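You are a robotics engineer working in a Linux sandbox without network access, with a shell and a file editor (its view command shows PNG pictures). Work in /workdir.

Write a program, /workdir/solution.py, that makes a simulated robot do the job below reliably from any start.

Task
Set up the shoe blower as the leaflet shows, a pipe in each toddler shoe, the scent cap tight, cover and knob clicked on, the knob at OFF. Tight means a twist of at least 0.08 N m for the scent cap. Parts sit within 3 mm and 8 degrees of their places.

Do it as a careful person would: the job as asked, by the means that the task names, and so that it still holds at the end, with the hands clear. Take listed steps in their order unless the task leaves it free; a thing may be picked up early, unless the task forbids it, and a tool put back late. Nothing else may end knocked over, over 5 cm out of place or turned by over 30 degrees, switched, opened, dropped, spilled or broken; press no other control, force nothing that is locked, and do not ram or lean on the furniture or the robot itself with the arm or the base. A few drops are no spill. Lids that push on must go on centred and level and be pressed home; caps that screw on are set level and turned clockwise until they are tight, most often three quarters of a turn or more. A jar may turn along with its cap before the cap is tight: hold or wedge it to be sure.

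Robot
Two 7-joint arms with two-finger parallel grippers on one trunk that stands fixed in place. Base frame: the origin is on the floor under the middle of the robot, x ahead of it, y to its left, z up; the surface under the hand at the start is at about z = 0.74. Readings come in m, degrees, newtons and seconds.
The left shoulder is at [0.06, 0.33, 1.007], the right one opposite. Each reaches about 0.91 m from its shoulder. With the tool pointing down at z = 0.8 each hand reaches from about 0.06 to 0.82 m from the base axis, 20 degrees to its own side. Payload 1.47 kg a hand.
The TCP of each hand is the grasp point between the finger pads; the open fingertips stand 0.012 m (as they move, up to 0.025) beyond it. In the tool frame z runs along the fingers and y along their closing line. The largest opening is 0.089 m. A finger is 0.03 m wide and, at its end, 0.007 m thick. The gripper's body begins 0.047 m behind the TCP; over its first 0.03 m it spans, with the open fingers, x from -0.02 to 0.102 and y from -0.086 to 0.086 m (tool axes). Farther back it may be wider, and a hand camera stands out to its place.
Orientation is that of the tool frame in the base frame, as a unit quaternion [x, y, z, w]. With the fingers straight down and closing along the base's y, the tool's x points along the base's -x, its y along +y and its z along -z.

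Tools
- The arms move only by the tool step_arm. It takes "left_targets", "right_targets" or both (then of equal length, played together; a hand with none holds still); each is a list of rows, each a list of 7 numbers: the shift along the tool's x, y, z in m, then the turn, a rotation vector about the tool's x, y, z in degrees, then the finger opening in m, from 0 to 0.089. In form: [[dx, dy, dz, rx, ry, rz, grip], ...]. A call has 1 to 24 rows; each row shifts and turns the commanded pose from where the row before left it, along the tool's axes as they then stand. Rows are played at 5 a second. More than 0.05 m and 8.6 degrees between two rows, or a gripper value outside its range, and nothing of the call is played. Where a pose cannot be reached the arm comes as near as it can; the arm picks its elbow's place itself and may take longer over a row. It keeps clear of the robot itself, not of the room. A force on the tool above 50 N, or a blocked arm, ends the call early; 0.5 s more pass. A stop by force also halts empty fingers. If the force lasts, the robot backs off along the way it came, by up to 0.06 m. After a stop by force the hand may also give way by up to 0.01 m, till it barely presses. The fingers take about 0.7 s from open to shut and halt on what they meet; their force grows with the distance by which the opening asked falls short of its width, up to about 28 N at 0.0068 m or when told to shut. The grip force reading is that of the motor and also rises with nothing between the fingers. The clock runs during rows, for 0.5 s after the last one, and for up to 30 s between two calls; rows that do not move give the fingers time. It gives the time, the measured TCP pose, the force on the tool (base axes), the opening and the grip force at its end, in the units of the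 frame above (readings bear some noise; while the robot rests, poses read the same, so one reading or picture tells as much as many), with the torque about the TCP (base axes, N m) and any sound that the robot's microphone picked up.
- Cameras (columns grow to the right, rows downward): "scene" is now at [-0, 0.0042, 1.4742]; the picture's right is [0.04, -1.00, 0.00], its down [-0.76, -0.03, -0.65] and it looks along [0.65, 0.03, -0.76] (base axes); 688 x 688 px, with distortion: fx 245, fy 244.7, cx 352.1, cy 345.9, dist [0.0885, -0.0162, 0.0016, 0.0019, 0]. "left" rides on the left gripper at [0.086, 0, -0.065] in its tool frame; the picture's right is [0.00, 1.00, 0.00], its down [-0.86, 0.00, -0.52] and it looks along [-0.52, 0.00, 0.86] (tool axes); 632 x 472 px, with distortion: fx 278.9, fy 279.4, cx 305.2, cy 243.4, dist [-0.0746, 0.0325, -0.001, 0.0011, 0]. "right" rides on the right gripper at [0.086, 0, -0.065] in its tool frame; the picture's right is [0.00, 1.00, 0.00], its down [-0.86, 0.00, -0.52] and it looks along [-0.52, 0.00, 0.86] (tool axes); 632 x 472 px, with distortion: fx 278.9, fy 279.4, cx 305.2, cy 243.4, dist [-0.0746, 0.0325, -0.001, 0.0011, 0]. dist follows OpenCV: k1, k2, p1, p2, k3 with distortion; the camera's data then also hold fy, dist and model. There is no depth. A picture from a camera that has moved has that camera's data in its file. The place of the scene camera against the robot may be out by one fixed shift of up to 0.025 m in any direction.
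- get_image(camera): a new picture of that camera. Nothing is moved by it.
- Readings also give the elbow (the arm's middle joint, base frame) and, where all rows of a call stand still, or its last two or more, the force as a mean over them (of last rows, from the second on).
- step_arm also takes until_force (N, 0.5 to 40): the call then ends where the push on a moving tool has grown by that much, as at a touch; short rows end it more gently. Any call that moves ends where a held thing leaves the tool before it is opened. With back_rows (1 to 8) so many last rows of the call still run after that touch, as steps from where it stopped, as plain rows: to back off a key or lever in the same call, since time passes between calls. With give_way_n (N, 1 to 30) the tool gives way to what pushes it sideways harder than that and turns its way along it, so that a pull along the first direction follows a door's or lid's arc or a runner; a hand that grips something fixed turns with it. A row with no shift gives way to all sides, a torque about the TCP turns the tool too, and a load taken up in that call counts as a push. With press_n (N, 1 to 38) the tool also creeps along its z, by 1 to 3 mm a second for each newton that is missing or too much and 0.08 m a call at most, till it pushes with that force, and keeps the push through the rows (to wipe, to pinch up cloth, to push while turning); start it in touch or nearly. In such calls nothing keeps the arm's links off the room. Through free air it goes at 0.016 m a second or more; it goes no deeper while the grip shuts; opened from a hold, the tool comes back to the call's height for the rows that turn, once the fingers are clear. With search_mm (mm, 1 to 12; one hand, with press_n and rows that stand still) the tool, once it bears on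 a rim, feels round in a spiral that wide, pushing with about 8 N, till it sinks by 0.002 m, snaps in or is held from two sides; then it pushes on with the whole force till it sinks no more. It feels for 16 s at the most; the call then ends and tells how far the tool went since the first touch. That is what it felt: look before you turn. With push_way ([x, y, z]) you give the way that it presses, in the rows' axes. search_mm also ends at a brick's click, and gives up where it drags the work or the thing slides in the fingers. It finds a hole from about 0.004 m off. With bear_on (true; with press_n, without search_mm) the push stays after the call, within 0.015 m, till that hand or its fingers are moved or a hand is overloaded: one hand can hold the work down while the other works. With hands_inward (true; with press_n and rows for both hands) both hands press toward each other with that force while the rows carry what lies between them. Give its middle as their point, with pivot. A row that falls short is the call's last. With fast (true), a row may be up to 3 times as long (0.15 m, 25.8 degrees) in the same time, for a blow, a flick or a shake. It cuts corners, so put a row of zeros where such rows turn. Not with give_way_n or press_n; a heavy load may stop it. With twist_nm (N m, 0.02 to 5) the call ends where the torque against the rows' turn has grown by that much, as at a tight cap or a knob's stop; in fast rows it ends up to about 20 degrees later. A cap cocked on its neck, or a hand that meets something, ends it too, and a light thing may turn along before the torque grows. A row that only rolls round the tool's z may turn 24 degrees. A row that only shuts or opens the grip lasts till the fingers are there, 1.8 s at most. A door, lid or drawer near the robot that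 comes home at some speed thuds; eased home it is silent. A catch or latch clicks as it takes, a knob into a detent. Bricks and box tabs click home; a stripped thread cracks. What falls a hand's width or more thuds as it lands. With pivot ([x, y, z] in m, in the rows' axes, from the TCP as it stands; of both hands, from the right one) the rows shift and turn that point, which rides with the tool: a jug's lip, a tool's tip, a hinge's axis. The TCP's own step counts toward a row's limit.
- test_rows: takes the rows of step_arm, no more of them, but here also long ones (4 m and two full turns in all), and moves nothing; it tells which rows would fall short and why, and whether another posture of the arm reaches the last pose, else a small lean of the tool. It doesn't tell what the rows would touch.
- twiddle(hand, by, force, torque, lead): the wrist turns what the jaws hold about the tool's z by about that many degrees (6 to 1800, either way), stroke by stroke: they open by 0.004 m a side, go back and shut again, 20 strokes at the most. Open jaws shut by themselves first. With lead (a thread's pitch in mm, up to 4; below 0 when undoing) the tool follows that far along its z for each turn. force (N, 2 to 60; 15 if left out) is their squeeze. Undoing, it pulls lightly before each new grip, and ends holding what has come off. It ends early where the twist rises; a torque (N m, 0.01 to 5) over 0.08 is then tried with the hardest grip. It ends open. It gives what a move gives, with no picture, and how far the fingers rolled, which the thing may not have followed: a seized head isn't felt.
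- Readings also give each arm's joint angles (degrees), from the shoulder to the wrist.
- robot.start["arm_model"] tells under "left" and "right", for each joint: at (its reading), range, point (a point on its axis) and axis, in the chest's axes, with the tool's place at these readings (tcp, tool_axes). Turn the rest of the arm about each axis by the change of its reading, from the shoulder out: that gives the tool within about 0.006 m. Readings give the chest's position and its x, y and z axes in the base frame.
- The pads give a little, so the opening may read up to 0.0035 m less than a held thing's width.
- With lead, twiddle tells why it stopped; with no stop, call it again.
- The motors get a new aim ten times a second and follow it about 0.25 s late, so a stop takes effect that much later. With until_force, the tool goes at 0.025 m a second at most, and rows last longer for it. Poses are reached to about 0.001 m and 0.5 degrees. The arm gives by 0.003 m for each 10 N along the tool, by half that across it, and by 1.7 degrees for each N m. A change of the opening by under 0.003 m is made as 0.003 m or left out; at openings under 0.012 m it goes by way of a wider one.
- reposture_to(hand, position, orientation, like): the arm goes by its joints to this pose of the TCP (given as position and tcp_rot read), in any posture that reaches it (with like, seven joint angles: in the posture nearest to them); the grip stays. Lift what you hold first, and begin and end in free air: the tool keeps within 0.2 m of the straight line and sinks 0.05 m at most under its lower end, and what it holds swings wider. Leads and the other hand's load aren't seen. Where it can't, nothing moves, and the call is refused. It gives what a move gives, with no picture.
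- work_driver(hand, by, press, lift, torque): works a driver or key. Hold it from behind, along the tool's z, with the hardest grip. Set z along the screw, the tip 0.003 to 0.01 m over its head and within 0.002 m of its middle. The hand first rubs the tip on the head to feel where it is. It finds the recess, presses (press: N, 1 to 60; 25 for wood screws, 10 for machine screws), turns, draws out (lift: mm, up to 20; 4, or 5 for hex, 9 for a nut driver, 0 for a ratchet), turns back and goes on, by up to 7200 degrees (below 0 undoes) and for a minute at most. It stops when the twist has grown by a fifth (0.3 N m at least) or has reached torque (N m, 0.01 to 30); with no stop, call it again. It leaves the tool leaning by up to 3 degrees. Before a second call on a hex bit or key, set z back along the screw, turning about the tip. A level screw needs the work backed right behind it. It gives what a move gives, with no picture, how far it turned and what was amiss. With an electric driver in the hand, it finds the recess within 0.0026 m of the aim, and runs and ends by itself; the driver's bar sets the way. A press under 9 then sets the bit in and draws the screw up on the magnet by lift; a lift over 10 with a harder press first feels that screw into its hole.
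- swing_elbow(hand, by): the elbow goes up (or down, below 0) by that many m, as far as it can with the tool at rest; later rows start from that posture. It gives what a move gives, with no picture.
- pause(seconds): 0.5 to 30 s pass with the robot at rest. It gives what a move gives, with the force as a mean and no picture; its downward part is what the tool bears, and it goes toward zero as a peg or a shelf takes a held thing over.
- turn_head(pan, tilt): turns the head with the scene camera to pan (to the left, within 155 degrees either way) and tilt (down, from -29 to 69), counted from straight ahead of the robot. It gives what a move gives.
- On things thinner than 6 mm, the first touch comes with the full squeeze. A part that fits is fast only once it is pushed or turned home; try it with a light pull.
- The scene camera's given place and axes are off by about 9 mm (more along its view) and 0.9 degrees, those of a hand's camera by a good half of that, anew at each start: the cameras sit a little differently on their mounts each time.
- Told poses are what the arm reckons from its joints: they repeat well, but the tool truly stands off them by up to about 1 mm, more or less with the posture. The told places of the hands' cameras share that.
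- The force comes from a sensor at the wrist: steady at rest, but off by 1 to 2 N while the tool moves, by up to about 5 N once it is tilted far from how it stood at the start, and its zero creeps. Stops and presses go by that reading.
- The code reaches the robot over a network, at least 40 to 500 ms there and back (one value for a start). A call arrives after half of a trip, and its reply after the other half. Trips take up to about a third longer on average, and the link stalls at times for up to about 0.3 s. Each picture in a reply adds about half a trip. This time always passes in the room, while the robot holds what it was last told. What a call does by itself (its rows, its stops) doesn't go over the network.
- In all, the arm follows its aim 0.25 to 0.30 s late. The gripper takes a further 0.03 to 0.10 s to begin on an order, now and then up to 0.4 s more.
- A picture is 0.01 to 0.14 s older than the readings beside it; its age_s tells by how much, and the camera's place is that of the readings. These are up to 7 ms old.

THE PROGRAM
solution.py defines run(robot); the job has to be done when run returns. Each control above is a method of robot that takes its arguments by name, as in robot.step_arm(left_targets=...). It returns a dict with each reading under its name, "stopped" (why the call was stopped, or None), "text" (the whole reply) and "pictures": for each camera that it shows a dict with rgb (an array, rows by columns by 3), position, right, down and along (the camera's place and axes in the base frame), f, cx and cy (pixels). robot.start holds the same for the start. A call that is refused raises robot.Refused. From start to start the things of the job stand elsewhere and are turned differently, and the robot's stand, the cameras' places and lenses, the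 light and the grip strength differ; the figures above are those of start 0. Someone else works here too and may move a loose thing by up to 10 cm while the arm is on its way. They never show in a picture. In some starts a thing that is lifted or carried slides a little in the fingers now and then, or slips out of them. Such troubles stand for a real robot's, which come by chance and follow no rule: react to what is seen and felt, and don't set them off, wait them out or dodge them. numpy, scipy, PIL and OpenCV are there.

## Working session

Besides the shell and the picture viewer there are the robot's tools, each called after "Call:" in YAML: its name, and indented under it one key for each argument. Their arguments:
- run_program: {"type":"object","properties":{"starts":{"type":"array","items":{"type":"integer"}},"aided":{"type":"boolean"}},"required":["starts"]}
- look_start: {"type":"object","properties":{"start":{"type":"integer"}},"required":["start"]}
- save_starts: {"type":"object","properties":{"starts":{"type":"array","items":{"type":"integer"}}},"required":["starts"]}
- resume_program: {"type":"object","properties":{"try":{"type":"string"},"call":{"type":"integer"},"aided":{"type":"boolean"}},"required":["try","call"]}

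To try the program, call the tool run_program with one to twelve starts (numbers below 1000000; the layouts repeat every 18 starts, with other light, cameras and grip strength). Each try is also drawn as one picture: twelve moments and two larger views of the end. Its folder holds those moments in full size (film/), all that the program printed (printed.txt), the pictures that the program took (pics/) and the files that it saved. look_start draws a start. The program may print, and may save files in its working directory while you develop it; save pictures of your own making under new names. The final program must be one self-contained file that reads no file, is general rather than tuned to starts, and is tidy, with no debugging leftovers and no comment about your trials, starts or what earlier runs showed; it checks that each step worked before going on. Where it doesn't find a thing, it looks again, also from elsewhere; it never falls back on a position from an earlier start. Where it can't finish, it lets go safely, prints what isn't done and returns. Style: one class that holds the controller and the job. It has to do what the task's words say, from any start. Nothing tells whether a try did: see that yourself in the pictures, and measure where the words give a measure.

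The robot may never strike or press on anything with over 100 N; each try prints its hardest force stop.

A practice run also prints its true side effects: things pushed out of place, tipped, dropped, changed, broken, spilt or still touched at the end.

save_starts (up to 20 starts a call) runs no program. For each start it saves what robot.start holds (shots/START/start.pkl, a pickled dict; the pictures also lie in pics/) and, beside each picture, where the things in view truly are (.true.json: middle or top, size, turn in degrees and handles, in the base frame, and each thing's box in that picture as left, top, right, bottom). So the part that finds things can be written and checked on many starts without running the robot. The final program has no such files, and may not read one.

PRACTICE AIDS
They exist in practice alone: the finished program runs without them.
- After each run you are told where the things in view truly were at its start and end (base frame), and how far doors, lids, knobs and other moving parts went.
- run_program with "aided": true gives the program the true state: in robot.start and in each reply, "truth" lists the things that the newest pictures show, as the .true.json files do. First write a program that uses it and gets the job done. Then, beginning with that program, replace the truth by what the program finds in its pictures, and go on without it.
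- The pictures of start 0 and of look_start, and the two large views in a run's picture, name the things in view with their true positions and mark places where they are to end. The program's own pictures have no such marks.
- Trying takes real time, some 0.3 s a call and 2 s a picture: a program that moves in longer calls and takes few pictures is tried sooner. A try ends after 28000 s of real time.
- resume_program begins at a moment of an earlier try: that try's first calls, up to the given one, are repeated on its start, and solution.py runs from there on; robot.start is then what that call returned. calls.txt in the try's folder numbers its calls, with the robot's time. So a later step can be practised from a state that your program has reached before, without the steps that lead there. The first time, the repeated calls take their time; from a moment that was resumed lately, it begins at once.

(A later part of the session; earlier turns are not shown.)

```bash
cd /workdir && cat dev/p4_things.py
```

```text
# ---------------------------------------------------------------- the blower and its parts

SPIGOTS = (150, 55, -55, -150)
NECK, SHAFT, SLOT = (62, -20), (62, -140), (62, 125)
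DECK, SHOE_X = 45, -123
TABLE, MAT = 0.74, 6 * MM


def blower_mesh():
    rounding = [(55.2 + 4.7 * np.cos(a), 205.1 + 4.7 * np.cos(a), 40.3 + 4.7 * np.sin(a)) for a in np.radians([0, 30, 60, 90])]
    body = casing([(59.9, 209.8, 6), *rounding, (0, 0, DECK)], CREAM, (31.4, 0), 6 * MM)
    spigots = [lathe([(10.85, DECK), (10.85, 62.4), (9.5, 64.7), (0, 64.7)], BLACK, (0, y)) for y in SPIGOTS]
    neck = lathe([(16.45, DECK), (16.45, 70.7), (12.45, 70.7), (12.45, DECK)], BLACK, NECK)
    slot = casing([(10.8, 43.7, DECK), (10.8, 43.7, 72), (7.6, 40.5, 72), (7.6, 40.5, DECK)], BLACK, SLOT)
    side = [(-41.4, 0), (-45.1, 16.8), (-65.3, 26), (-105.9, 26), (-154, 33.6), (-190.9, 27.3), (-204.8, 0)]
    sole = np.array(side + [(x, -y) for x, y in side[-2:0:-1]])
    outlines = [stroke(sole + (0, y), 6.4, 4.1, PINK if y > 0 else SKY) for y in SPIGOTS]
    return joined(body, neck, slot, *spigots, *outlines)


def reach_of(opening):
    """How far the finger tips stand beyond the tool's centre."""
    return np.sqrt(0.055 ** 2 - (opening / 2 - 0.0085) ** 2) - 0.0297


def hand_blocks(opening):
    """The fingers, their links and the gripper's body as boxes in the tool frame."""
    half, end = opening / 2 / MM, reach_of(opening) / MM
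    finger = ((15, 0, 7, 0, 42), (10, 7, 13, 12, 42), (15, -2, 20, 36, 56), (17, 0, 32, 49, 75),
              (15, 25, 42 - 0.11 * half, 57 + 0.18 * half, 85), (12, 25, 52 - 0.22 * half, 65 + 0.3 * half, 100))
    boxes = [((-x, side * (half + inner), end - back), (x, side * (half + outer), end - front))
             for side in (1, -1) for x, inner, outer, front, back in finger]
    return np.sort(boxes + [((-37, -52, -160), (37, 52, -47))], axis=1)


def tips_mesh(opening):
    """The finger tips as the hand's camera sees them against the room."""
    half, end = opening / 2 / MM, reach_of(opening) / MM
    mesh = joined(*[loft([oblong(x, y, end - back, (0, side * (half + out)))
                          for x, y, out, back in ((10.4, 7, 4.9, 36), (14.55, 3.85, 3.7, 1.6), (0, 0, 3.7, 1.6))], BLACK)
                    for side in (1, -1)])
    mesh.sharp[:] = False
    return mesh


def pipe_mesh():
    """A U of tube: its bar runs from the origin along -x, the plug stands below the origin and the nozzle below the far end."""
    plug = [(np.eye(4), radius, z) for radius, z in ((0, -41.5), (10.7, -41.5), (10.7, -25), (13.9, -25), (13.9, -20), (10.5, -20))]
    bends = [(shift(x, 0, -15) @ spin(1, -first - angle) @ shift(15, 0, 0), 10.5, 0)
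             for x, first in ((-15, 0), (-70, 90)) for angle in range(0, 91, 15)]
    nozzle = [(shift(-85, 0, 0) @ spin(1, 180), radius, z) for radius, z in ((10.5, 35.5), (10.5, 43), (7.3, 49.5), (5.9, 71), (0, 71))]
    rings = [apply(frame, circle(radius, z, corners=20)) for frame, radius, z in plug + bends + nozzle]
    return loft(rings, [GREY] * (len(rings) - 5) + [ORANGE] * 4)


def shoe_mesh(paint):
    """A shoe with its toe toward +x."""
    rings = np.array([mirrored(np.column_stack(ring)) for ring in (
        ((-77.5, -72, -53.5, -28, -2, 28, 55, 73, 77.5), (0, 13, 18.5, 21, 24.5, 28, 22, 9, 0), [0] * 9),
        ((-78.5, -73.5, -53.5, -28, -2, 28, 56, 75, 78), (0, 13.5, 20, 20, 23.5, 27.5, 24, 11, 0), (8.5, 8, 8, 10, 10, 10, 9, 10, 10)),
        ((-76, -70.5, -54, -30, -4, 26, 51, 70, 73), (0, 12.5, 19.5, 21, 22.5, 26, 21.5, 10.5, 0), (28, 28, 26, 28, 28, 24, 21, 20, 19)),
        ((-73, -68, -54, -34, -10, 8, 22, 31, 33), (0, 12, 17, 17, 16, 14.5, 11, 6, 0), (48, 47, 44, 44, 46, 43, 39, 38, 38)),
        ((-71, -67, -54, -33.5, -14, -12, -16, -18, -19), (0, 12, 18.5, 19, 13, 14, 10, 5.5, 0), (53, 53, 49, 46, 52, 55, 57.5, 59.5, 60)))])
    body = loft([rings[0] * (1, 0, 1), *rings, rings[-1] * (0.5, 0, 0) + (-20, 0, 25)], [ANY, WHITE, paint, paint, paint, ANY], 4 * MM)
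    body.sharp = (body.coats[:, 0] != body.coats[:, 1]) & ((body.points[:, 2] < 0.03) | (body.points[:, 0] > -0.02))
    return joined(body, cord(np.roll(rings[-1], 8, 0)[:17], 2.3, WHITE))


def filter_mesh():
    profile = ((0, 0, -6.8), (34.7, 17.6, -6.8), (39.9, 22.4, -6.8), (39.9, 22.4, 6.8), (34.7, 17.6, 6.8), (0, 0, 6.8))
    return loft([np.roll(oblong(*ring), 1, 1) for ring in profile], [WHITE, AZURE, AZURE, AZURE, WHITE])


def make_kind(name, mesh, count=1, paint=ANY, anchors=((0, 0, 0),), radius=12, leans=((0, 0), (90, 0)), period=180, least=0.3,
              lookalikes=(np.eye(4),), marks=()):
    """A kind of part and how to find it.

    anchors are points amid the paint that it is sought by, leans are turns about x and y that it may rest at, and
    marks (light points, dark points, their normal, their contrast) tell its lookalike poses apart.
    """
    headings = spin(2, np.arange(0, period, 15))[:, None]
    rests = np.array([np.concatenate(headings @ spin(0, x) @ spin(1, y) @ shift(np.multiply(anchors, -MM))) for x, y in leans])
    corners = mesh.triangles.reshape(-1, 3)
    ways = np.array([way for way in product((-1, -0.4, 0, 0.4, 1), repeat=3) if any(way)])
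    return Record(name=name, mesh=mesh, count=count, paint=paint, radius=radius * MM, rests=rests, least=least,
                  lookalikes=np.array(lookalikes), hull=corners[np.unique(np.argmax(corners @ ways.T, 0))], tree=cKDTree(mesh.skin),
                  marks=[(np.multiply(light, MM), np.multiply(dark, MM), normal, contrast) for light, dark, normal, contrast in marks])


def lattice(xs, ys, zs):
    return np.array(list(product(xs, ys, zs)), float)


BLOWER = make_kind("blower", blower_mesh())
CARTRIDGE = make_kind("cartridge", lathe([(0, -21), (11.8, -21), (11.8, 21), (0, 21)], GREEN), 1, GREEN, lattice([0], [0], [-8, 0, 8]),
                      least=0.35)
FILTER = make_kind("filter", filter_mesh(), 1, AZURE, lattice([0], range(-32, 33, 16), [14]), leans=((0, 0), (0, 90), (0, -90)), least=0.25)
KNOB = make_kind("knob", lathe([(0, -9.7), (16, -9.7), (14.8, 9.7), (0, 9.7)], RED), 1, RED, period=360,
                 lookalikes=np.concatenate(spin(0, [0, 180])[:, None] @ spin(2, np.arange(0, 360, 1.5))),
                 marks=[(lattice(range(4, 14), (-0.7, 0, 0.7), [10]), lattice(range(4, 12), (-6, 6), [9.7]), UP, 0.2)])
CAP = make_kind("cap", lathe([(0, -15), (20, -15), (20, 15), (0, 15)], GREEN), 1, GREEN, radius=18, least=0.35,
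                lookalikes=spin(0, [0, 180]), marks=[(circle(18.7, -15), circle(13, -15), -UP, 0.15)])
COVER = make_kind("cover", block((-13.9, -46.9, -14.5), (13.9, 46.9, 14.5), SLATE), 1, SLATE, lattice([0], range(-32, 33, 16), [0]), 16,
                  leans=[(0, 0)], lookalikes=spin(1, [0, 90, 180, 270]),
                  marks=[(lattice((-5, 0, 5), np.arange(-31.5, 32, 7), [14.5]), lattice((-5, 0, 5), range(-35, 36, 7), [14.5]), UP, 0.06),
                         (np.zeros((0, 3)), lattice((-5, 0, 5), range(-35, 36, 7), [-14.5]), -UP, 0.6)])
RISER = make_kind("riser", lathe([(11.2, -25), (15, -25), (15, 25), (11.2, 25), (11.2, -25)], [CREAM, CREAM, CREAM, ANY]), 4, CREAM,
                  lattice([0], [0], [-8, 0, 8]), 15, least=0.4)
RED_SHOE, BLUE_SHOE = (make_kind(name, shoe_mesh(paint), 2, paint, lattice((0, 15, 30, 45), [0], [27]), 28,
                                 ((0, 0), (90, 0), (-90, 0)), 360, 0.23) for name, paint in (("red shoe", RED), ("blue shoe", BLUE)))
PIPE = make_kind("pipe", pipe_mesh(), 4, ORANGE, [(-85, 0, -52)], 9, list(product((0, -30, 30, -60, 60, -90, 90), (0, 20, -20))), 360)
CUP = make_kind("cup", lathe([(15, -17), (15, 17), (11.5, 17), (11.5, 0)], [GREY, GREY, ANY]), 4, GREY, radius=15, leans=[(0, 0)], period=15)


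def spot_blower(view):
    """The blower's rough pose, from the pink and blue outlines on its mat, and how well they match."""
    def sharpened(warmth):
        return (gaussian_filter(warmth, 1.6) - gaussian_filter(warmth, 5)).astype(np.float32)

    cell, half, mesh = 3 * MM, 80, BLOWER.mesh
    grid = np.stack(np.meshgrid(np.arange(0.1, 1.1, cell), np.arange(-0.7, 0.7, cell), [TABLE + MAT], indexing="ij"), -1)[:, :, 0]
    pixels, depth = project(view, grid)
    tone = lookup(view.tone, pixels)
    warmth = sharpened(np.clip(tone[..., 0] - tone[..., 1], -0.4, 0.4) * lookup(view.clear, pixels) * (depth > 0.05))
    printed, best = np.isin(mesh.paints, (PINK, SKY)), (-1.0, None)
    for yaw in range(-60, 61, 3):
        frame = spin(2, yaw) @ shift(-SHOE_X * MM, 0, 0)
        row, column = np.rint(apply(frame, mesh.skin[printed])[:, :2] / cell + half).astype(int).T
        pattern = np.zeros((2 * half + 1,) * 2)
        pattern[row, column] = np.where(mesh.paints[printed] == PINK, 1, -1)
        _, match, _, (column, row) = cv2.minMaxLoc(cv2.matchTemplate(warmth + 1e-3 * np.sin(grid[..., 0] * 1e3, dtype=np.float32), sharpened(pattern), cv2.TM_CCORR_NORMED))
        if match > best[0]:
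            best = (match, shift(*grid[row + half, column + half, :2], TABLE) @ frame)
    return best


def deck_colour(views, pose):
    """The colour of the blower's top, which serves as white."""
    points, colours = apply(pose, lattice((22, 28, 34, 40), range(-195, 196, 10), [DECK]) * MM), []
    for view in views:
        pixels, depth = project(view, points)
        colours.append(lookup(view.rgb, pixels)[lookup(view.clear, pixels) & (depth > 0.05)])
    return np.percentile(np.concatenate(colours), 65, axis=0)


def calibrate(views, errors, pose, blurs, screens=()):
    """Finds a camera's errors (of its place and lens), and where the blower stands, from its edges and the finger tips'."""
    doubt = np.r_[[10 * MM] * 3, [0.012] * 3, 0.01, 0.01, 2.5, 2.5, 0.05, 0.05, 0.5 * MM, 2e-4, 2e-4, 0.01]
    first, values = shift(*pose[:2, 3], TABLE) @ spin(2, yaw_of(pose)), np.r_[errors, np.zeros(6)]
    for blur in blurs:
        pose, rows = first @ twist(values[10:]), []
        for view in views:
            correct(view, values[:10])
            bare = Record(**{**vars(view), "hand": view.hand[:0]})
            lines = [(outline(view, BLOWER.mesh, pose, screens), 1)]
            lines += [(outline(bare, tips_mesh(view.opening), view.tool), 0)] * (blur < 5)
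            for line, fixed in lines:
                if len(line.weight):
                    motion = np.c_[-motion_across(view, line, view.pose[:3, 3]) @ np.kron(np.eye(2), view.pose[:3, :3]),
                                   (line.pixels - view.centre) * line.across, line.across,
                                   motion_across(view, line, pose[:3, 3]) @ np.kron(np.eye(2), pose[:3, :3]) * fixed]
                    rows.append((motion, line.weight, *colour_steps(view, line, int(2.5 * blur) + 1)))
        values += step_toward(rows, blur, doubt, values)
    return values[:10], first @ twist(values[10:])
```

```bash
cd /workdir && cat dev/p5_plan.py; cat dev/h1.py; cat dev/dv.py
```

```text
# ---------------------------------------------------------------- grasps

PITCHES = (-40, -30, -20, -10, 0, 10, 20, 30)
ROUND = spin(2, np.arange(0, 360, 15))
HALF_TURN = spin(2, [0, 180])
STAND_OFF, HOVER = 0.07, 0.04


def pinch(frame, width, flaw, pitch=0.0, slide=0.0, depth=0.0, spare=12):
    """A grasp across the frame's y axis, with finger tips that end so deep beyond its origin."""
    pose = frame @ hand_at((0, 0, 0), 0, pitch) @ shift(-slide * MM, 0, depth * MM - reach_of(width * MM))
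    return Record(pose=pose, width=width * MM, opening=min((width + spare) * MM, OPEN), flaw=flaw + (pitch / 40) ** 2)


def upright_pinches(width, low, slide, pitches=PITCHES, frames=(np.eye(4),)):
    """Grasps about a part's z axis whose lowest corner is at a given height; slide moves that corner toward the axis."""
    sines = np.sin(np.radians(pitches))
    return [pinch(frame @ shift(0, 0, (low + (15 - slide * abs(sine)) * abs(sine)) * MM), width, 0, pitch, slide * sine)
            for frame in frames for pitch, sine in zip(pitches, sines)]


def shoe_pinches():
    return [pinch(shift(x * MM, 0, 0.026) @ spin(2, heading) @ spin(0, roll), 44, flaw + (roll / 14) ** 2, pitch, depth=10, spare=20)
            for (x, flaw), heading, roll, pitch in product(((-20, 0), (-45, 1.5), (5, 1)), (0, 180), (-27, -14, 0, 14, 27), (-30, -15, 0, 15))]


def pipe_pinches():
    bar = [pinch(shift(x * MM, 0, 0) @ spin(2, heading) @ spin(0, roll), 21, flaw + (heading == 0) + (roll / 45) ** 2, pitch, depth=depth)
           for (x, flaw), heading, (roll, depth), pitch in product(
               ((-28, 0), (-55, 1)), (0, 180), [(roll, 9 - abs(roll) / 15) for roll in range(-75, 76, 15)], (-30, -15, 0, 15))]
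    leg = [pinch(shift(-0.085, 0, -0.036) @ spin(2, heading), 21, 1.5, pitch, slide=-3 * np.sign(pitch))
           for heading, pitch in product((90, -90), (-75, -65, -55, 55, 65))]
    return bar + leg


def teach(kind, grasps, twins, stances=(np.eye(4),), turns=(0,)):
    """Gives a kind its grasps, its symmetries and the poses in which it can be set down at the origin."""
    kind.grasps, kind.twins = grasps, np.array(twins)
    kind.stances = [shift(0, 0, -apply(stance, kind.hull)[:, 2].min()) @ spin(2, turn) @ stance for stance in stances for turn in turns]


END_FOR_END = spin(0, [0, 180])[:, None]
EVERY_30 = range(0, 360, 30)
ACROSS = (spin(2, 90),)
teach(CARTRIDGE, upright_pinches(23.6, 6.5, 14) + upright_pinches(23.6, -16, -3, (-50, -60, -70)), np.concatenate(END_FOR_END @ ROUND))
teach(RISER, upright_pinches(30, 0, 10) + upright_pinches(30, -14, 0, (-50, -60, -70)), np.concatenate(END_FOR_END @ ROUND))
teach(FILTER, upright_pinches(13.6, 7, 0, frames=ACROSS) + upright_pinches(79.8, 7, 10) + upright_pinches(79.8, -19, -8, (-55, -65)),
      np.concatenate(END_FOR_END @ HALF_TURN), turns=range(0, 180, 30))
teach(KNOB, upright_pinches(31, -6.5, 14, frames=ROUND) + upright_pinches(31, -7, 8, (-55, -65), ROUND[::2]), [np.eye(4)],
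      (np.eye(4), spin(1, 90)), EVERY_30)
teach(CAP, upright_pinches(40, -7, 10) + upright_pinches(40, -12, 0, (-55, -65, -115, -125)), ROUND, (np.eye(4), spin(1, 90)), EVERY_30)
teach(COVER, upright_pinches(27.8, -4, 0, frames=ACROSS) + upright_pinches(27.8, -9, 0, (-45, -55), spin(1, [0, 180]) @ ACROSS[0])
      + upright_pinches(29, -9, 0, (-45, -55), spin(1, 90) @ spin(2, [90, -90])), HALF_TURN, (np.eye(4), spin(0, 90)), EVERY_30)
teach(PIPE, pipe_pinches(), [np.eye(4)], ())
for shoe in (RED_SHOE, BLUE_SHOE):
    teach(shoe, shoe_pinches(), [np.eye(4)], turns=range(0, 360, 45))


# ---------------------------------------------------------------- room to move

BEHIND_FINGERS = np.array([((75, -25, -100), (110, 25, -62)), ((-58, -25, -120), (-33, 25, -83))])
CORNERS = np.array(list(product((0, 1), repeat=3)))
LEAFLET = apply(shift(0.116, 0, 0.114) @ spin(1, 30), lattice([0], range(-210, 211, 10), range(0, 330, 10)) * MM)
FURNITURE = np.r_[LEAFLET, block((114, -234, 0), (290, 234, 112), spacing=8 * MM).skin]


def scene_of(things):
    """Points on everything that the hands must keep clear of."""
    points = np.concatenate([apply(thing.pose, np.r_[thing.kind.mesh.skin, FURNITURE] if thing.kind is BLOWER
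                                   else thing.kind.mesh.skin[::3]) for thing in things])
    return Record(points=points, tree=cKDTree(points))


def clearances(tools, opening, points, floor=TABLE, far=0.03):
    """For each tool pose, how far each box of the gripper stays from the points and from the floor."""
    boxes = np.r_[hand_blocks(opening), BEHIND_FINGERS] * MM
    corners = apply(tools, (boxes[:, :1] + CORNERS * (boxes[:, 1:] - boxes[:, :1])).reshape(-1, 3))
    points = points[np.all((points > corners.min((0, 1)) - far) & (points < corners.max((0, 1)) + far), 1)]
    floors = np.where(boxes[:, 1, 2] > reach_of(opening) - 0.02, floor - 3 * MM, TABLE + 0.01)
    least = np.minimum(corners[..., 2].reshape(len(tools), -1, 8).min(-1) - floors, far)
    local = apply(inverse(tools).astype(np.float32), points.astype(np.float32))
    which, index = np.nonzero(np.all((local > boxes.min((0, 1)) - far) & (local < boxes.max((0, 1)) + far), -1))
    local = local[which, index]
    for box, (low, high) in enumerate(boxes):
        np.minimum.at(least[:, box], which, np.linalg.norm(np.maximum(np.maximum(low - local, local - high), 0), axis=1))
    return least


def arm_clearance(chain, scene):
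    """How far the arm's links stay from the scene and the table."""
    points = np.concatenate([chain[..., 1:-1, :] + share * np.diff(chain[..., 1:, :], axis=-2) for share in (0, 0.33, 0.67)], -2)
    return np.minimum(scene.tree.query(points, distance_upper_bound=0.15)[0], points[..., 2] - TABLE).min(-1) - 0.05


def strains(hand, tools, scene):
    """The least strain with which an arm reaches each tool pose."""
    joints, strain = postures(hand, tools, 8.0)
    best, strain = joints[np.arange(len(tools)), strain.argmin(1)], strain.min(1)
    usable = np.isfinite(strain)
    strain[usable] += np.where(arm_clearance(forward(hand, best[usable])[1], scene) > 0.012, 0, np.inf)
    return strain


def efforts(tools, opening, scene, floor=TABLE, hands=HANDS):
    """For each hand, how hard it is to come to each tool pose, work there and leave; infinite where it can't."""
    effort = np.full((len(hands), len(tools)), np.inf)
    index = np.flatnonzero(tools[:, 2, 2] < -0.1)
    if len(index):
        room = clearances(tools[index], opening, scene.points, floor)
        crowding = np.where(room.min(1) > 1.5 * MM, 3 * np.sum(np.maximum(1 - room / 0.01, 0) ** 2, 1), np.inf)
        effort[:, index] = crowding
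    for row, hand in zip(effort, hands):
        for poses in (tools, shift(0, 0, 1.5 * HOVER) @ tools, tools @ shift(0, 0, -STAND_OFF)):
            index = np.flatnonzero(np.isfinite(row))
            if len(index):
                row[index] += strains(hand, poses[index], scene) / 3
    return effort


def grasp_efforts(kind, pose, scene):
    """The efforts of a part's grasps at one pose, by hand, twin and grasp."""
    tools = pose @ kind.twins[:, None] @ np.array([grasp.pose for grasp in kind.grasps])
    openings = np.array([grasp.opening for grasp in kind.grasps])
    floor = np.clip(apply(pose, kind.hull)[:, 2].min(), TABLE, TABLE + 8 * MM)
    effort = np.full((2,) + tools.shape[:2], np.inf)
    for opening in np.unique(openings):
        chosen = np.broadcast_to(openings == opening, tools.shape[:2])
        effort[:, chosen] = efforts(tools[chosen], opening, scene, floor)
    return effort


def first_carry(thing, goals, stations, scene):
    """The first carry of the cheapest way to bring a part to one of its goals, setting it down at stations if need be."""
    kind, carry = thing.kind, 3.0 + np.array([grasp.flaw for grasp in thing.kind.grasps])
    here, there = grasp_efforts(kind, thing.pose, scene), [grasp_efforts(kind, goal.pose, scene) for goal in goals]
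    places, onward = goals, np.array([goal.flaw for goal in goals])
    if np.min(here.min(1) + np.min(there, 2) + carry) > 7.5:
        places, there = goals + stations, there + [grasp_efforts(kind, station.pose, scene) for station in stations]
        least = np.min(there, 2)
        links = np.min(least[:, None] + least + carry, (2, 3))[len(goals):]
        onward = np.r_[onward, np.full(len(stations), np.inf)]
        for _ in range(2):
            onward[len(goals):] = np.min(links + onward, 1)
    total = here.min(1) + np.min(there, 2) + carry + onward[:, None, None]
    place, side, grasp = np.unravel_index(total.argmin(), total.shape)
    return Record(cost=total.min(), thing=thing, hand=HANDS[side], grasp=kind.grasps[grasp], place=places[place],
                  start=thing.pose @ kind.twins[here[side, :, grasp].argmin()],
                  end=places[place].pose @ kind.twins[there[place][side, :, grasp].argmin()])


def drawn_to(hand, joints, position):
    """Joint angles near these that bring the tool to a position."""
    weights = np.array([1, 1, 1, 1, 0.4, 0.4, 0.1])
    for _ in range(5):
        places = forward(hand, joints + np.r_[np.zeros((1, 7)), np.diag(weights)])[0][:, :3, 3]
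        slopes = (places[1:] - places[0]).T
        step = slopes.T @ np.linalg.solve(slopes @ slopes.T + 1e-6 * np.eye(3), position - places[0])
        joints = np.clip(joints + weights * step, LOWEST + 3, HIGHEST - 3)
    return joints


def joint_paths(hand, first, last):
    """Ways from one posture to another as lists of postures, the plainest first."""
    yield [first, last]
    a, b = forward(hand, [first, last])[0][:, :3, 3]
    for height, shares in product((0.0, 0.04, 0.09, 0.16), ((0.5,), (0.15, 0.85), (0.0, 0.5, 1.0), (0.0, 0.25, 0.5, 0.75, 1.0))):
        yield [first, *[drawn_to(hand, first + share * (last - first), np.r_[a[:2] + share * (b - a)[:2], max(a[2], b[2]) + height])
                        for share in shares], last]


def is_free(hand, path, opening, load, scene):
    """Whether the arm, the gripper and its load stay clear along a path; near its ends they may be as close as they are there."""
    pieces = [np.linspace(a, b, int(np.abs(b - a).max() / 3) + 6) for a, b in zip(path, path[1:])]
    for piece in pieces:
        places = forward(hand, piece)[0][:, :3, 3]
        astray = np.linalg.norm(places - np.linspace(places[0], places[-1], len(places)), axis=1)
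        if astray.max() > 0.15 or places[:, 2].min() < min(places[0, 2], places[-1, 2]) - 0.035:
            return False
    tools, chain = forward(hand, np.concatenate(pieces))
    rooms = [arm_clearance(chain, scene), clearances(tools, opening, scene.points).min(1)]
    if len(load):
        points = apply(tools, load)
        rooms.append(np.minimum(scene.tree.query(points, distance_upper_bound=0.03)[0], points[..., 2] - TABLE - 8 * MM).min(1))
    gone = [np.linalg.norm(tools[:, :3, 3] - tools[end, :3, 3], axis=1) for end in (0, -1)]
    return all(np.all(room > np.minimum(0.025, np.minimum(room[0] + 0.2 * gone[0], room[-1] + 0.2 * gone[1]) - 3 * MM)) for room in rooms)
exec(open('/workdir/dev/dv.py').read()); exec(open('/workdir/dev/p5_plan.py').read())
F={**pickle.load(open('/workdir/dev/found0.pkl','rb')),**pickle.load(open('/workdir/dev/found1.pkl','rb'))}
KN={k.name:k for k in KINDS}
def seat(kind,x,y,z,yaw=0): return Record(kind=kind,flaw=0.,pose=B@shift(x*MM,y*MM,z*MM)@spin(2,yaw))
def desc(T):
    q,s=postures(c.hand,T); z=T[:3,2]; return 'l%d>%d h%d q%d'%(180-tilt_of(T),np.degrees(np.arctan2(z[1],z[0])),wrap(yaw_of(T)+180),q[s.argmin(),3])
for d in [d for d in sorted(F,key=lambda d:int(d.split('start')[1])%18) if len(sys.argv)<2 or str(int(d.split('start')[1])%18) in sys.argv[1:]]:
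    o=origin(d); B=shift(o); things=[Record(kind=BLOWER,pose=B)]+[Record(kind=KN[n],pose=p) for n,p in F[d]]+[Record(kind=CUP,pose=B@shift(.088,-.273-.058*i,.025)) for i in range(4)]
    for t in things: t.done=False
    seats=[seat(CARTRIDGE,*NECK,66.5),seat(FILTER,*SLOT,67.4),seat(KNOB,*SHAFT,55.2),seat(CAP,*NECK,82),seat(COVER,*SLOT,79.5)]+[seat(RISER,0,y,70) for y in SPIGOTS]+[seat(RED_SHOE if y>0 else BLUE_SHOE,SHOE_X,y,6,180) for y in (150,-150,55,-55)]+[seat(PIPE,0,y,120) for y in SPIGOTS]
    print('==',int(d.split('start')[1])%18,o); t0=time.time()
    for i,s in enumerate(seats):
        txt=s.kind.name[:5]; G=[s]+[Record(flaw=1.,pose=s.pose@shift(0,0,-.0145)@spin(1,-3.5)@shift(0,0,.0145))]*(s.kind is COVER)
        for n in range(4):
            cands=[t for t in things if t.kind is s.kind and not t.done] if n==0 else [c.thing]
            if not cands: txt+=' NONE'; break
            plans=[]
            for t in cands:
                sc=scene_of([u for u in things if u is not t])
                if s.kind is PIPE: st=[Record(pose=q.pose@spin(2,a)) for q in seats[i:] for a in (0,45,90,-45,-90)]
                else: st=[Record(pose=shift(o[0]-.28,0,TABLE)@p) for p in s.kind.stances]
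                st=[q for q in st if s.kind is not PIPE or sc.tree.query(apply(q.pose,PIPE.mesh.skin[PIPE.mesh.skin[:,0]<-.03]))[0].min()>.003]
                plans.append(first_carry(t,G,st,sc))
            c=min(plans,key=lambda c:c.cost)
            if not np.isfinite(c.cost): txt+=' FAIL!!! '+str((c.thing.pose[:3,3]-o)*1000); c.thing.pose=s.pose; c.thing.done=True; break
            g=c.grasp.pose; flip=' FLIP' if s.kind is CARTRIDGE and c.start[2,2]<0 else ''
            txt+=' |%s %.1f w%d %s -> %s%s'%(c.hand[0].upper(),c.cost,c.grasp.width*1000,desc(c.start@g),desc(c.end@g),flip); c.thing.pose=c.end
            if any(c.place is q for q in G): c.thing.done=True; break
        if len(sys.argv)>1 and len(sys.argv)<3 or 'FAIL' in txt or 'NONE' in txt or 'FLIP' in txt or n>0 and s.kind not in (FILTER,COVER) or n>1 or float(txt.split('|')[1].split()[1])>(7 if n==0 else 12): print('  ',txt,flush=True)
    print('  %ds'%(time.time()-t0))
import pickle, glob, os, time, sys
exec(''.join(open('/workdir/dev/'+f).read() for f in ['p0_head.py','p1_kin.py','p2_mesh.py','p3_vision.py','p4_things.py']))
np.set_printoptions(precision=2, suppress=True, linewidth=170)
from PIL import Image, ImageDraw
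def views(d,h,cal=True):
    fs=sorted(glob.glob(f'/workdir/runs/{d}/{h}[0-9]*.pkl')); out=[]
    c=np.load(f'/workdir/runs/{d}/cal_{h}.npy') if cal else np.zeros(6+6*len(fs))
    for k,f in enumerate(fs):
        p=pickle.load(open(f,'rb')); v=make_view(p); correct(v,np.zeros(10)); v.pose=v.told@twist(c[:6]+c[6+6*k:12+6*k]); v.name=f[-7:-4]; v.mount=c[:6]
        v.side='left' if h=='L' else 'right'; v.opening=p[v.side+'_gripper_width']; v.tool=v.told@inverse(CAMERA); out.append(v)
    white=deck_white(out,origin(d))
    for v in out: dress(v,white)
    return out
CAMERA=pose_of([0.086,0,-0.0645],np.array([[0,-0.8563,-0.5165],[1,0,0],[0,-0.5165,0.8563]]))
def overlay(v,items,zoom=None,size=380,pad=12,gain=1.0,screens=()):
    lines=[outline(v,m,T,screens) for m,T in items]; px=np.concatenate([l.pixels for l in lines])
    if len(px)==0: return Image.new('RGB',(size,size))
    lo=px.min(0)-pad; hi=px.max(0)+pad; c=(lo+hi)/2; z=zoom or size/max(hi-lo); o=c-size/2/z
    im=cv2.warpAffine(v.rgb,np.array([[z,0,-o[0]*z],[0,z,-o[1]*z]]),(size,size),flags=cv2.INTER_CUBIC)
    im=(255*(np.clip(im,0,255)/255)**(1/gain)).astype(np.uint8)
    for p in (px-o)*z: cv2.circle(im,(int(round(p[0]*16)),int(round(p[1]*16))),12,(255,0,255),-1,cv2.LINE_AA,4)
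    im=Image.fromarray(im[::-1,::-1]); ImageDraw.Draw(im).text((2,2),getattr(v,'name',''),fill=(255,255,0)); return im
def row(ims,out='/workdir/v/a.png',cols=4):
    rows=[ims[i:i+cols] for i in range(0,len(ims),cols)]
    W=Image.new('RGB',(max(sum(i.width for i in r) for r in rows),sum(max(i.height for i in r) for r in rows))); y=0
    for r in rows:
        x=0
        for i in r: W.paste(i,(x,y)); x+=i.width
        y+=max(i.height for i in r)
    W.save(out)
def shapefit(build,p0,items,free=None,blurs=(3,2,1.2,1,1),sd=3.0):
    """build(p)->mesh in world (pose included in p). items: list of (view,screens). Gauss-Newton on nearest samples."""
    p=np.array(p0,float); free=list(range(len(p))) if free is None else free
    for blur in blurs:
        m,T=build(p); L=[(v,outline(v,m,T,s)) for v,s in items]; L=[(v,l) for v,l in L if len(l.weight)]
        tree=cKDTree(m.points); J=[]
        idx=[tree.query(l.local)[1] for v,l in L]
        for k in free:
            for e in (1e-3,-1e-3,1e-5,-1e-5):
                q=p.copy(); q[k]+=e; m2,T2=build(q)
                if len(m2.points)==len(m.points): break
            J.append(np.concatenate([np.sum((project(v,apply(T2,m2.points[i]))[0]-l.pixels)*l.across,1)/e for (v,l),i in zip(L,idx)]))
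        J=np.array(J).T; w=np.concatenate([l.weight for v,l in L])/(6*blur**2)
        pl,cr=map(np.concatenate,zip(*[colour_steps(v,l,int(2.5*blur)+1) for v,l in L]))
        ch=np.zeros(len(free)); S=np.eye(len(free))/sd**2
        for n in (1,1,.8,.8,.6,.6):
            aim,firm=pull(pl,cr,J@ch,blur*n); W=J.T*(w*firm); ch=np.linalg.solve(W@J+S,W@aim-S@(p-p0)[free])
        p[free]+=ch
    print('  firm %.2f rms %.2f'%(np.average(firm,weights=w),np.sqrt(np.average((aim-J@ch)**2,weights=w*firm))),p)
    return p
def fingers(w,grow=0.0):
    h=w*500; e=25.3-55+np.sqrt(55**2-(h-8.5)**2); out=[]
    for s in (1,-1):
        for x,y0,y1,z0,z1 in ((15,0,6.5,0,42),(10,6.5,13,12,42),(15,-2,20,36,56),(15,0,52,48,75)):
            out.append(block((-x-grow,s*(h+y0-grow),e-z1-grow),(x+grow,s*(h+y1+grow),e-z0+grow),BLACK))
    return joined(*out)
def scr(v): return [apply(v.tool,fingers(v.opening,1.5).triangles)]
def ray(d,name,u,v,rot=True):
    p=pickle.load(open(f'/workdir/runs/{d}/{name}.pkl','rb')); h=name[0]
    V=[w for w in views(d,h,os.path.exists(f'/workdir/runs/{d}/cal_{h}.npy')) if w.name==name][0]
    if rot: u,v=p['rgb'].shape[1]-1-u,p['rgb'].shape[0]-1-v
    K=np.array([[p['f'],0,p['cx']],[0,p['fy'],p['cy']],[0,0,1]]); n=cv2.undistortPoints(np.array([[[u,v]]],float),K,np.array(p['dist']))[0,0]
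    return V.pose[:3,3],unit(V.pose[:3,:3]@np.r_[n,1])
def tri(*rays):
    A=sum(np.eye(3)-np.outer(d,d) for o,d in rays); b=sum((np.eye(3)-np.outer(d,d))@o for o,d in rays); p=np.linalg.solve(A,b)
    return p,[round(1000*np.linalg.norm(np.cross(p-o,d)),1) for o,d in rays]
def on(r,z,axis=2): return r[0]+r[1]*(z-r[0][axis])/r[1][axis]
def origin(d):
    if d=='004_start3': return np.array([.662,.168,.74])
    if d=='005_start0': return np.array([.712,.068,.74])
    s=int(d.split('start')[1])%18
    return np.array([.712 if s in (0,8,11) else .662, {3:.168,4:.168,10:.168,5:.118,6:.118,7:.118,8:.118,13:.118}.get(s,.068),.74])
SETS=[os.path.basename(p) for p in sorted(glob.glob('/workdir/runs/00[67]_*'))]
def bundle(V,mesh,pose,mount,blurs,each=(0.0007,0.002),slack=(0.001,0.001,0.0003,1e-4,1e-4,1e-3),extra=None):
    """mount(6) + blower(6) + per view(6)"""
    n=len(V); x=np.zeros(12+6*n); x[:6]=mount; S=np.diag(1/np.r_[[.012]*3,[.012]*3,slack,np.tile(np.repeat(each,3),n)]**2)
    for blur in blurs:
        P=pose@twist(x[6:12]); J=[];W=[];PL=[];CR=[]
        for k,v in enumerate(V):
            v.pose=v.told@twist(x[:6]+x[12+6*k:18+6*k]); l=outline(v,mesh,P,scr(v))
            if not len(l.weight): continue
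            j=np.zeros((len(l.weight),len(x))); j[:,:6]=j[:,12+6*k:18+6*k]=-motion_across(v,l,v.pose[:3,3])@np.kron(np.eye(2),v.pose[:3,:3]); j[:,6:12]=motion_across(v,l,P[:3,3])
            a,b=colour_steps(v,l,int(2.5*blur)+1); J.append(j);W.append(l.weight/(6*blur**2));PL.append(a);CR.append(b)
        J,W,PL,CR=map(np.concatenate,(J,W,PL,CR)); ch=np.zeros(len(x))
        for nr in (1,1,.8,.8,.6,.6):
            aim,firm=pull(PL,CR,J@ch,blur*nr); A=J.T*(W*firm); ch=np.linalg.solve(A@J+S,A@aim-S@x)
        x+=ch
    for k,v in enumerate(V): v.pose=v.told@twist(x[:6]+x[12+6*k:18+6*k]); v.mount=x[:6]
    return x,np.average(firm,weights=W),np.sqrt(np.average((aim-J@ch)**2,weights=W*firm))
import json
def truth(d):
    T={}
    s=int(d.split('start')[1])%18
    for f in glob.glob(f'/workdir/shots/{s}/pics/*.true.json'):
        for k in json.load(open(f))['things']: T[(k['name'],tuple(k['centre']))]=k
    return list(T.values())
def crop(v,centre,half,size=380,gain=1.0,marks=None):
    (c,),(z,)=project(v,np.array([centre])); z=size/2/(half*v.focal[0]/z); o=c-size/2/z
    im=cv2.warpAffine(v.rgb,np.array([[z,0,-o[0]*z],[0,z,-o[1]*z]]),(size,size),flags=cv2.INTER_CUBIC)
    im=(255*(np.clip(im,0,255)/255)**(1/gain)).astype(np.uint8)
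    if marks is not None:
        for p in (marks-o)*z: cv2.circle(im,(int(round(p[0]*16)),int(round(p[1]*16))),14,(255,0,255),-1,cv2.LINE_AA,4)
    im=Image.fromarray(im[::-1,::-1]); ImageDraw.Draw(im).text((2,2),getattr(v,'name',''),fill=(255,255,0)); return im
def seen(v,c,m=40):
    (p,),(z,)=project(v,np.array([c])); return z>.05 and m<p[0]<632-m and m<p[1]<472-m and not hidden(v,np.array([c]),scr(v)[0])[0]

def allviews():
    return [(d,[v for h in 'LR' for v in views(d,h) if not (d=='004_start3' and (v.name=='L19' or v.name[0]=='R' and int(v.name[1:])>9))]) for d in ['004_start3','005_start0']+SETS]
def rel(v,T):
    w=Record(**vars(v)); w.pose=inverse(T)@v.pose; w.tool=inverse(T)@v.tool; w.hand=apply(inverse(T),v.hand); return w
def sights(A,name,T0,far=.36,ok=lambda k:k['tilt']==0):
    out=[]
    for d,V in A:
        for k in truth(d):
            if name in k['name'] and ok(k):
                T=shift(k['centre'])@spin(2,k['yaw'])@T0
                for v in V:
                    if seen(v,k['centre']) and np.linalg.norm(v.pose[:3,3]-k['centre'])<far: w=rel(v,T); w.d=d; w.k=k; out.append((w,scr(w)))
    out.sort(key=lambda a:np.linalg.norm(a[0].pose[:3,3])); return out
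def deck_white(V,o):
    gx,gy=np.meshgrid(np.linspace(22,40,4),np.linspace(-195,195,40)); P=np.c_[gx.ravel(),gy.ravel(),np.full(gx.size,45)]*MM+o; out=[]
    for v in V:
        px,z=project(v,P); ok=lookup(v.valid,px)&(z>0)&~hidden(v,P,scr(v)[0]); out.append(lookup(v.rgb,px[ok]))
    return np.percentile(np.concatenate(out),65,axis=0)
MESH={'air pipe':(PIPE,spin(2,90)@shift(.041,0,.031)),'riser tube':(RISER,np.eye(4)),'scent cartridge':(CARTRIDGE,np.eye(4)),'scent cap':(CAP,np.eye(4)),
 'air filter':(FILTER,spin(2,90)),'filter cover':(COVER,spin(2,90)),'red toddler shoe':(RED_SHOE,shift(0,0,-.03)),'blue toddler shoe':(BLUE_SHOE,shift(0,0,-.03))}
KINDS=(RED_SHOE,BLUE_SHOE,RISER,FILTER,CAP,CARTRIDGE,KNOB,PIPE,COVER)
def dress(v,white):
    v.white=white.astype(np.float32); v.tone=tones(v.rgb/v.white)
    B=[apply(v.tool,block(lo-1,hi+1).triangles) for lo,hi in hand_blocks(v.opening)]
    v.hand=np.concatenate(B); m=v.valid.astype(np.uint8)
    for b in B:
        px,z=project(v,b.reshape(-1,3)); 
        if (z>.005).sum()>3: cv2.fillConvexPoly(m,cv2.convexHull(np.clip(px[z>.005],-3000,3000).astype(np.int32)),0)
    v.clear=m>0
def pull(places, credit, moved, blur):
    """Where the steps near each sample draw it to, and how firmly."""
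    share = credit * np.exp(-0.5 * ((places - moved[:, None]) / blur) ** 2)
    total = share.sum(1)
    return (share * places).sum(1) / (total + 1e-9), total / (total + 0.25)
```

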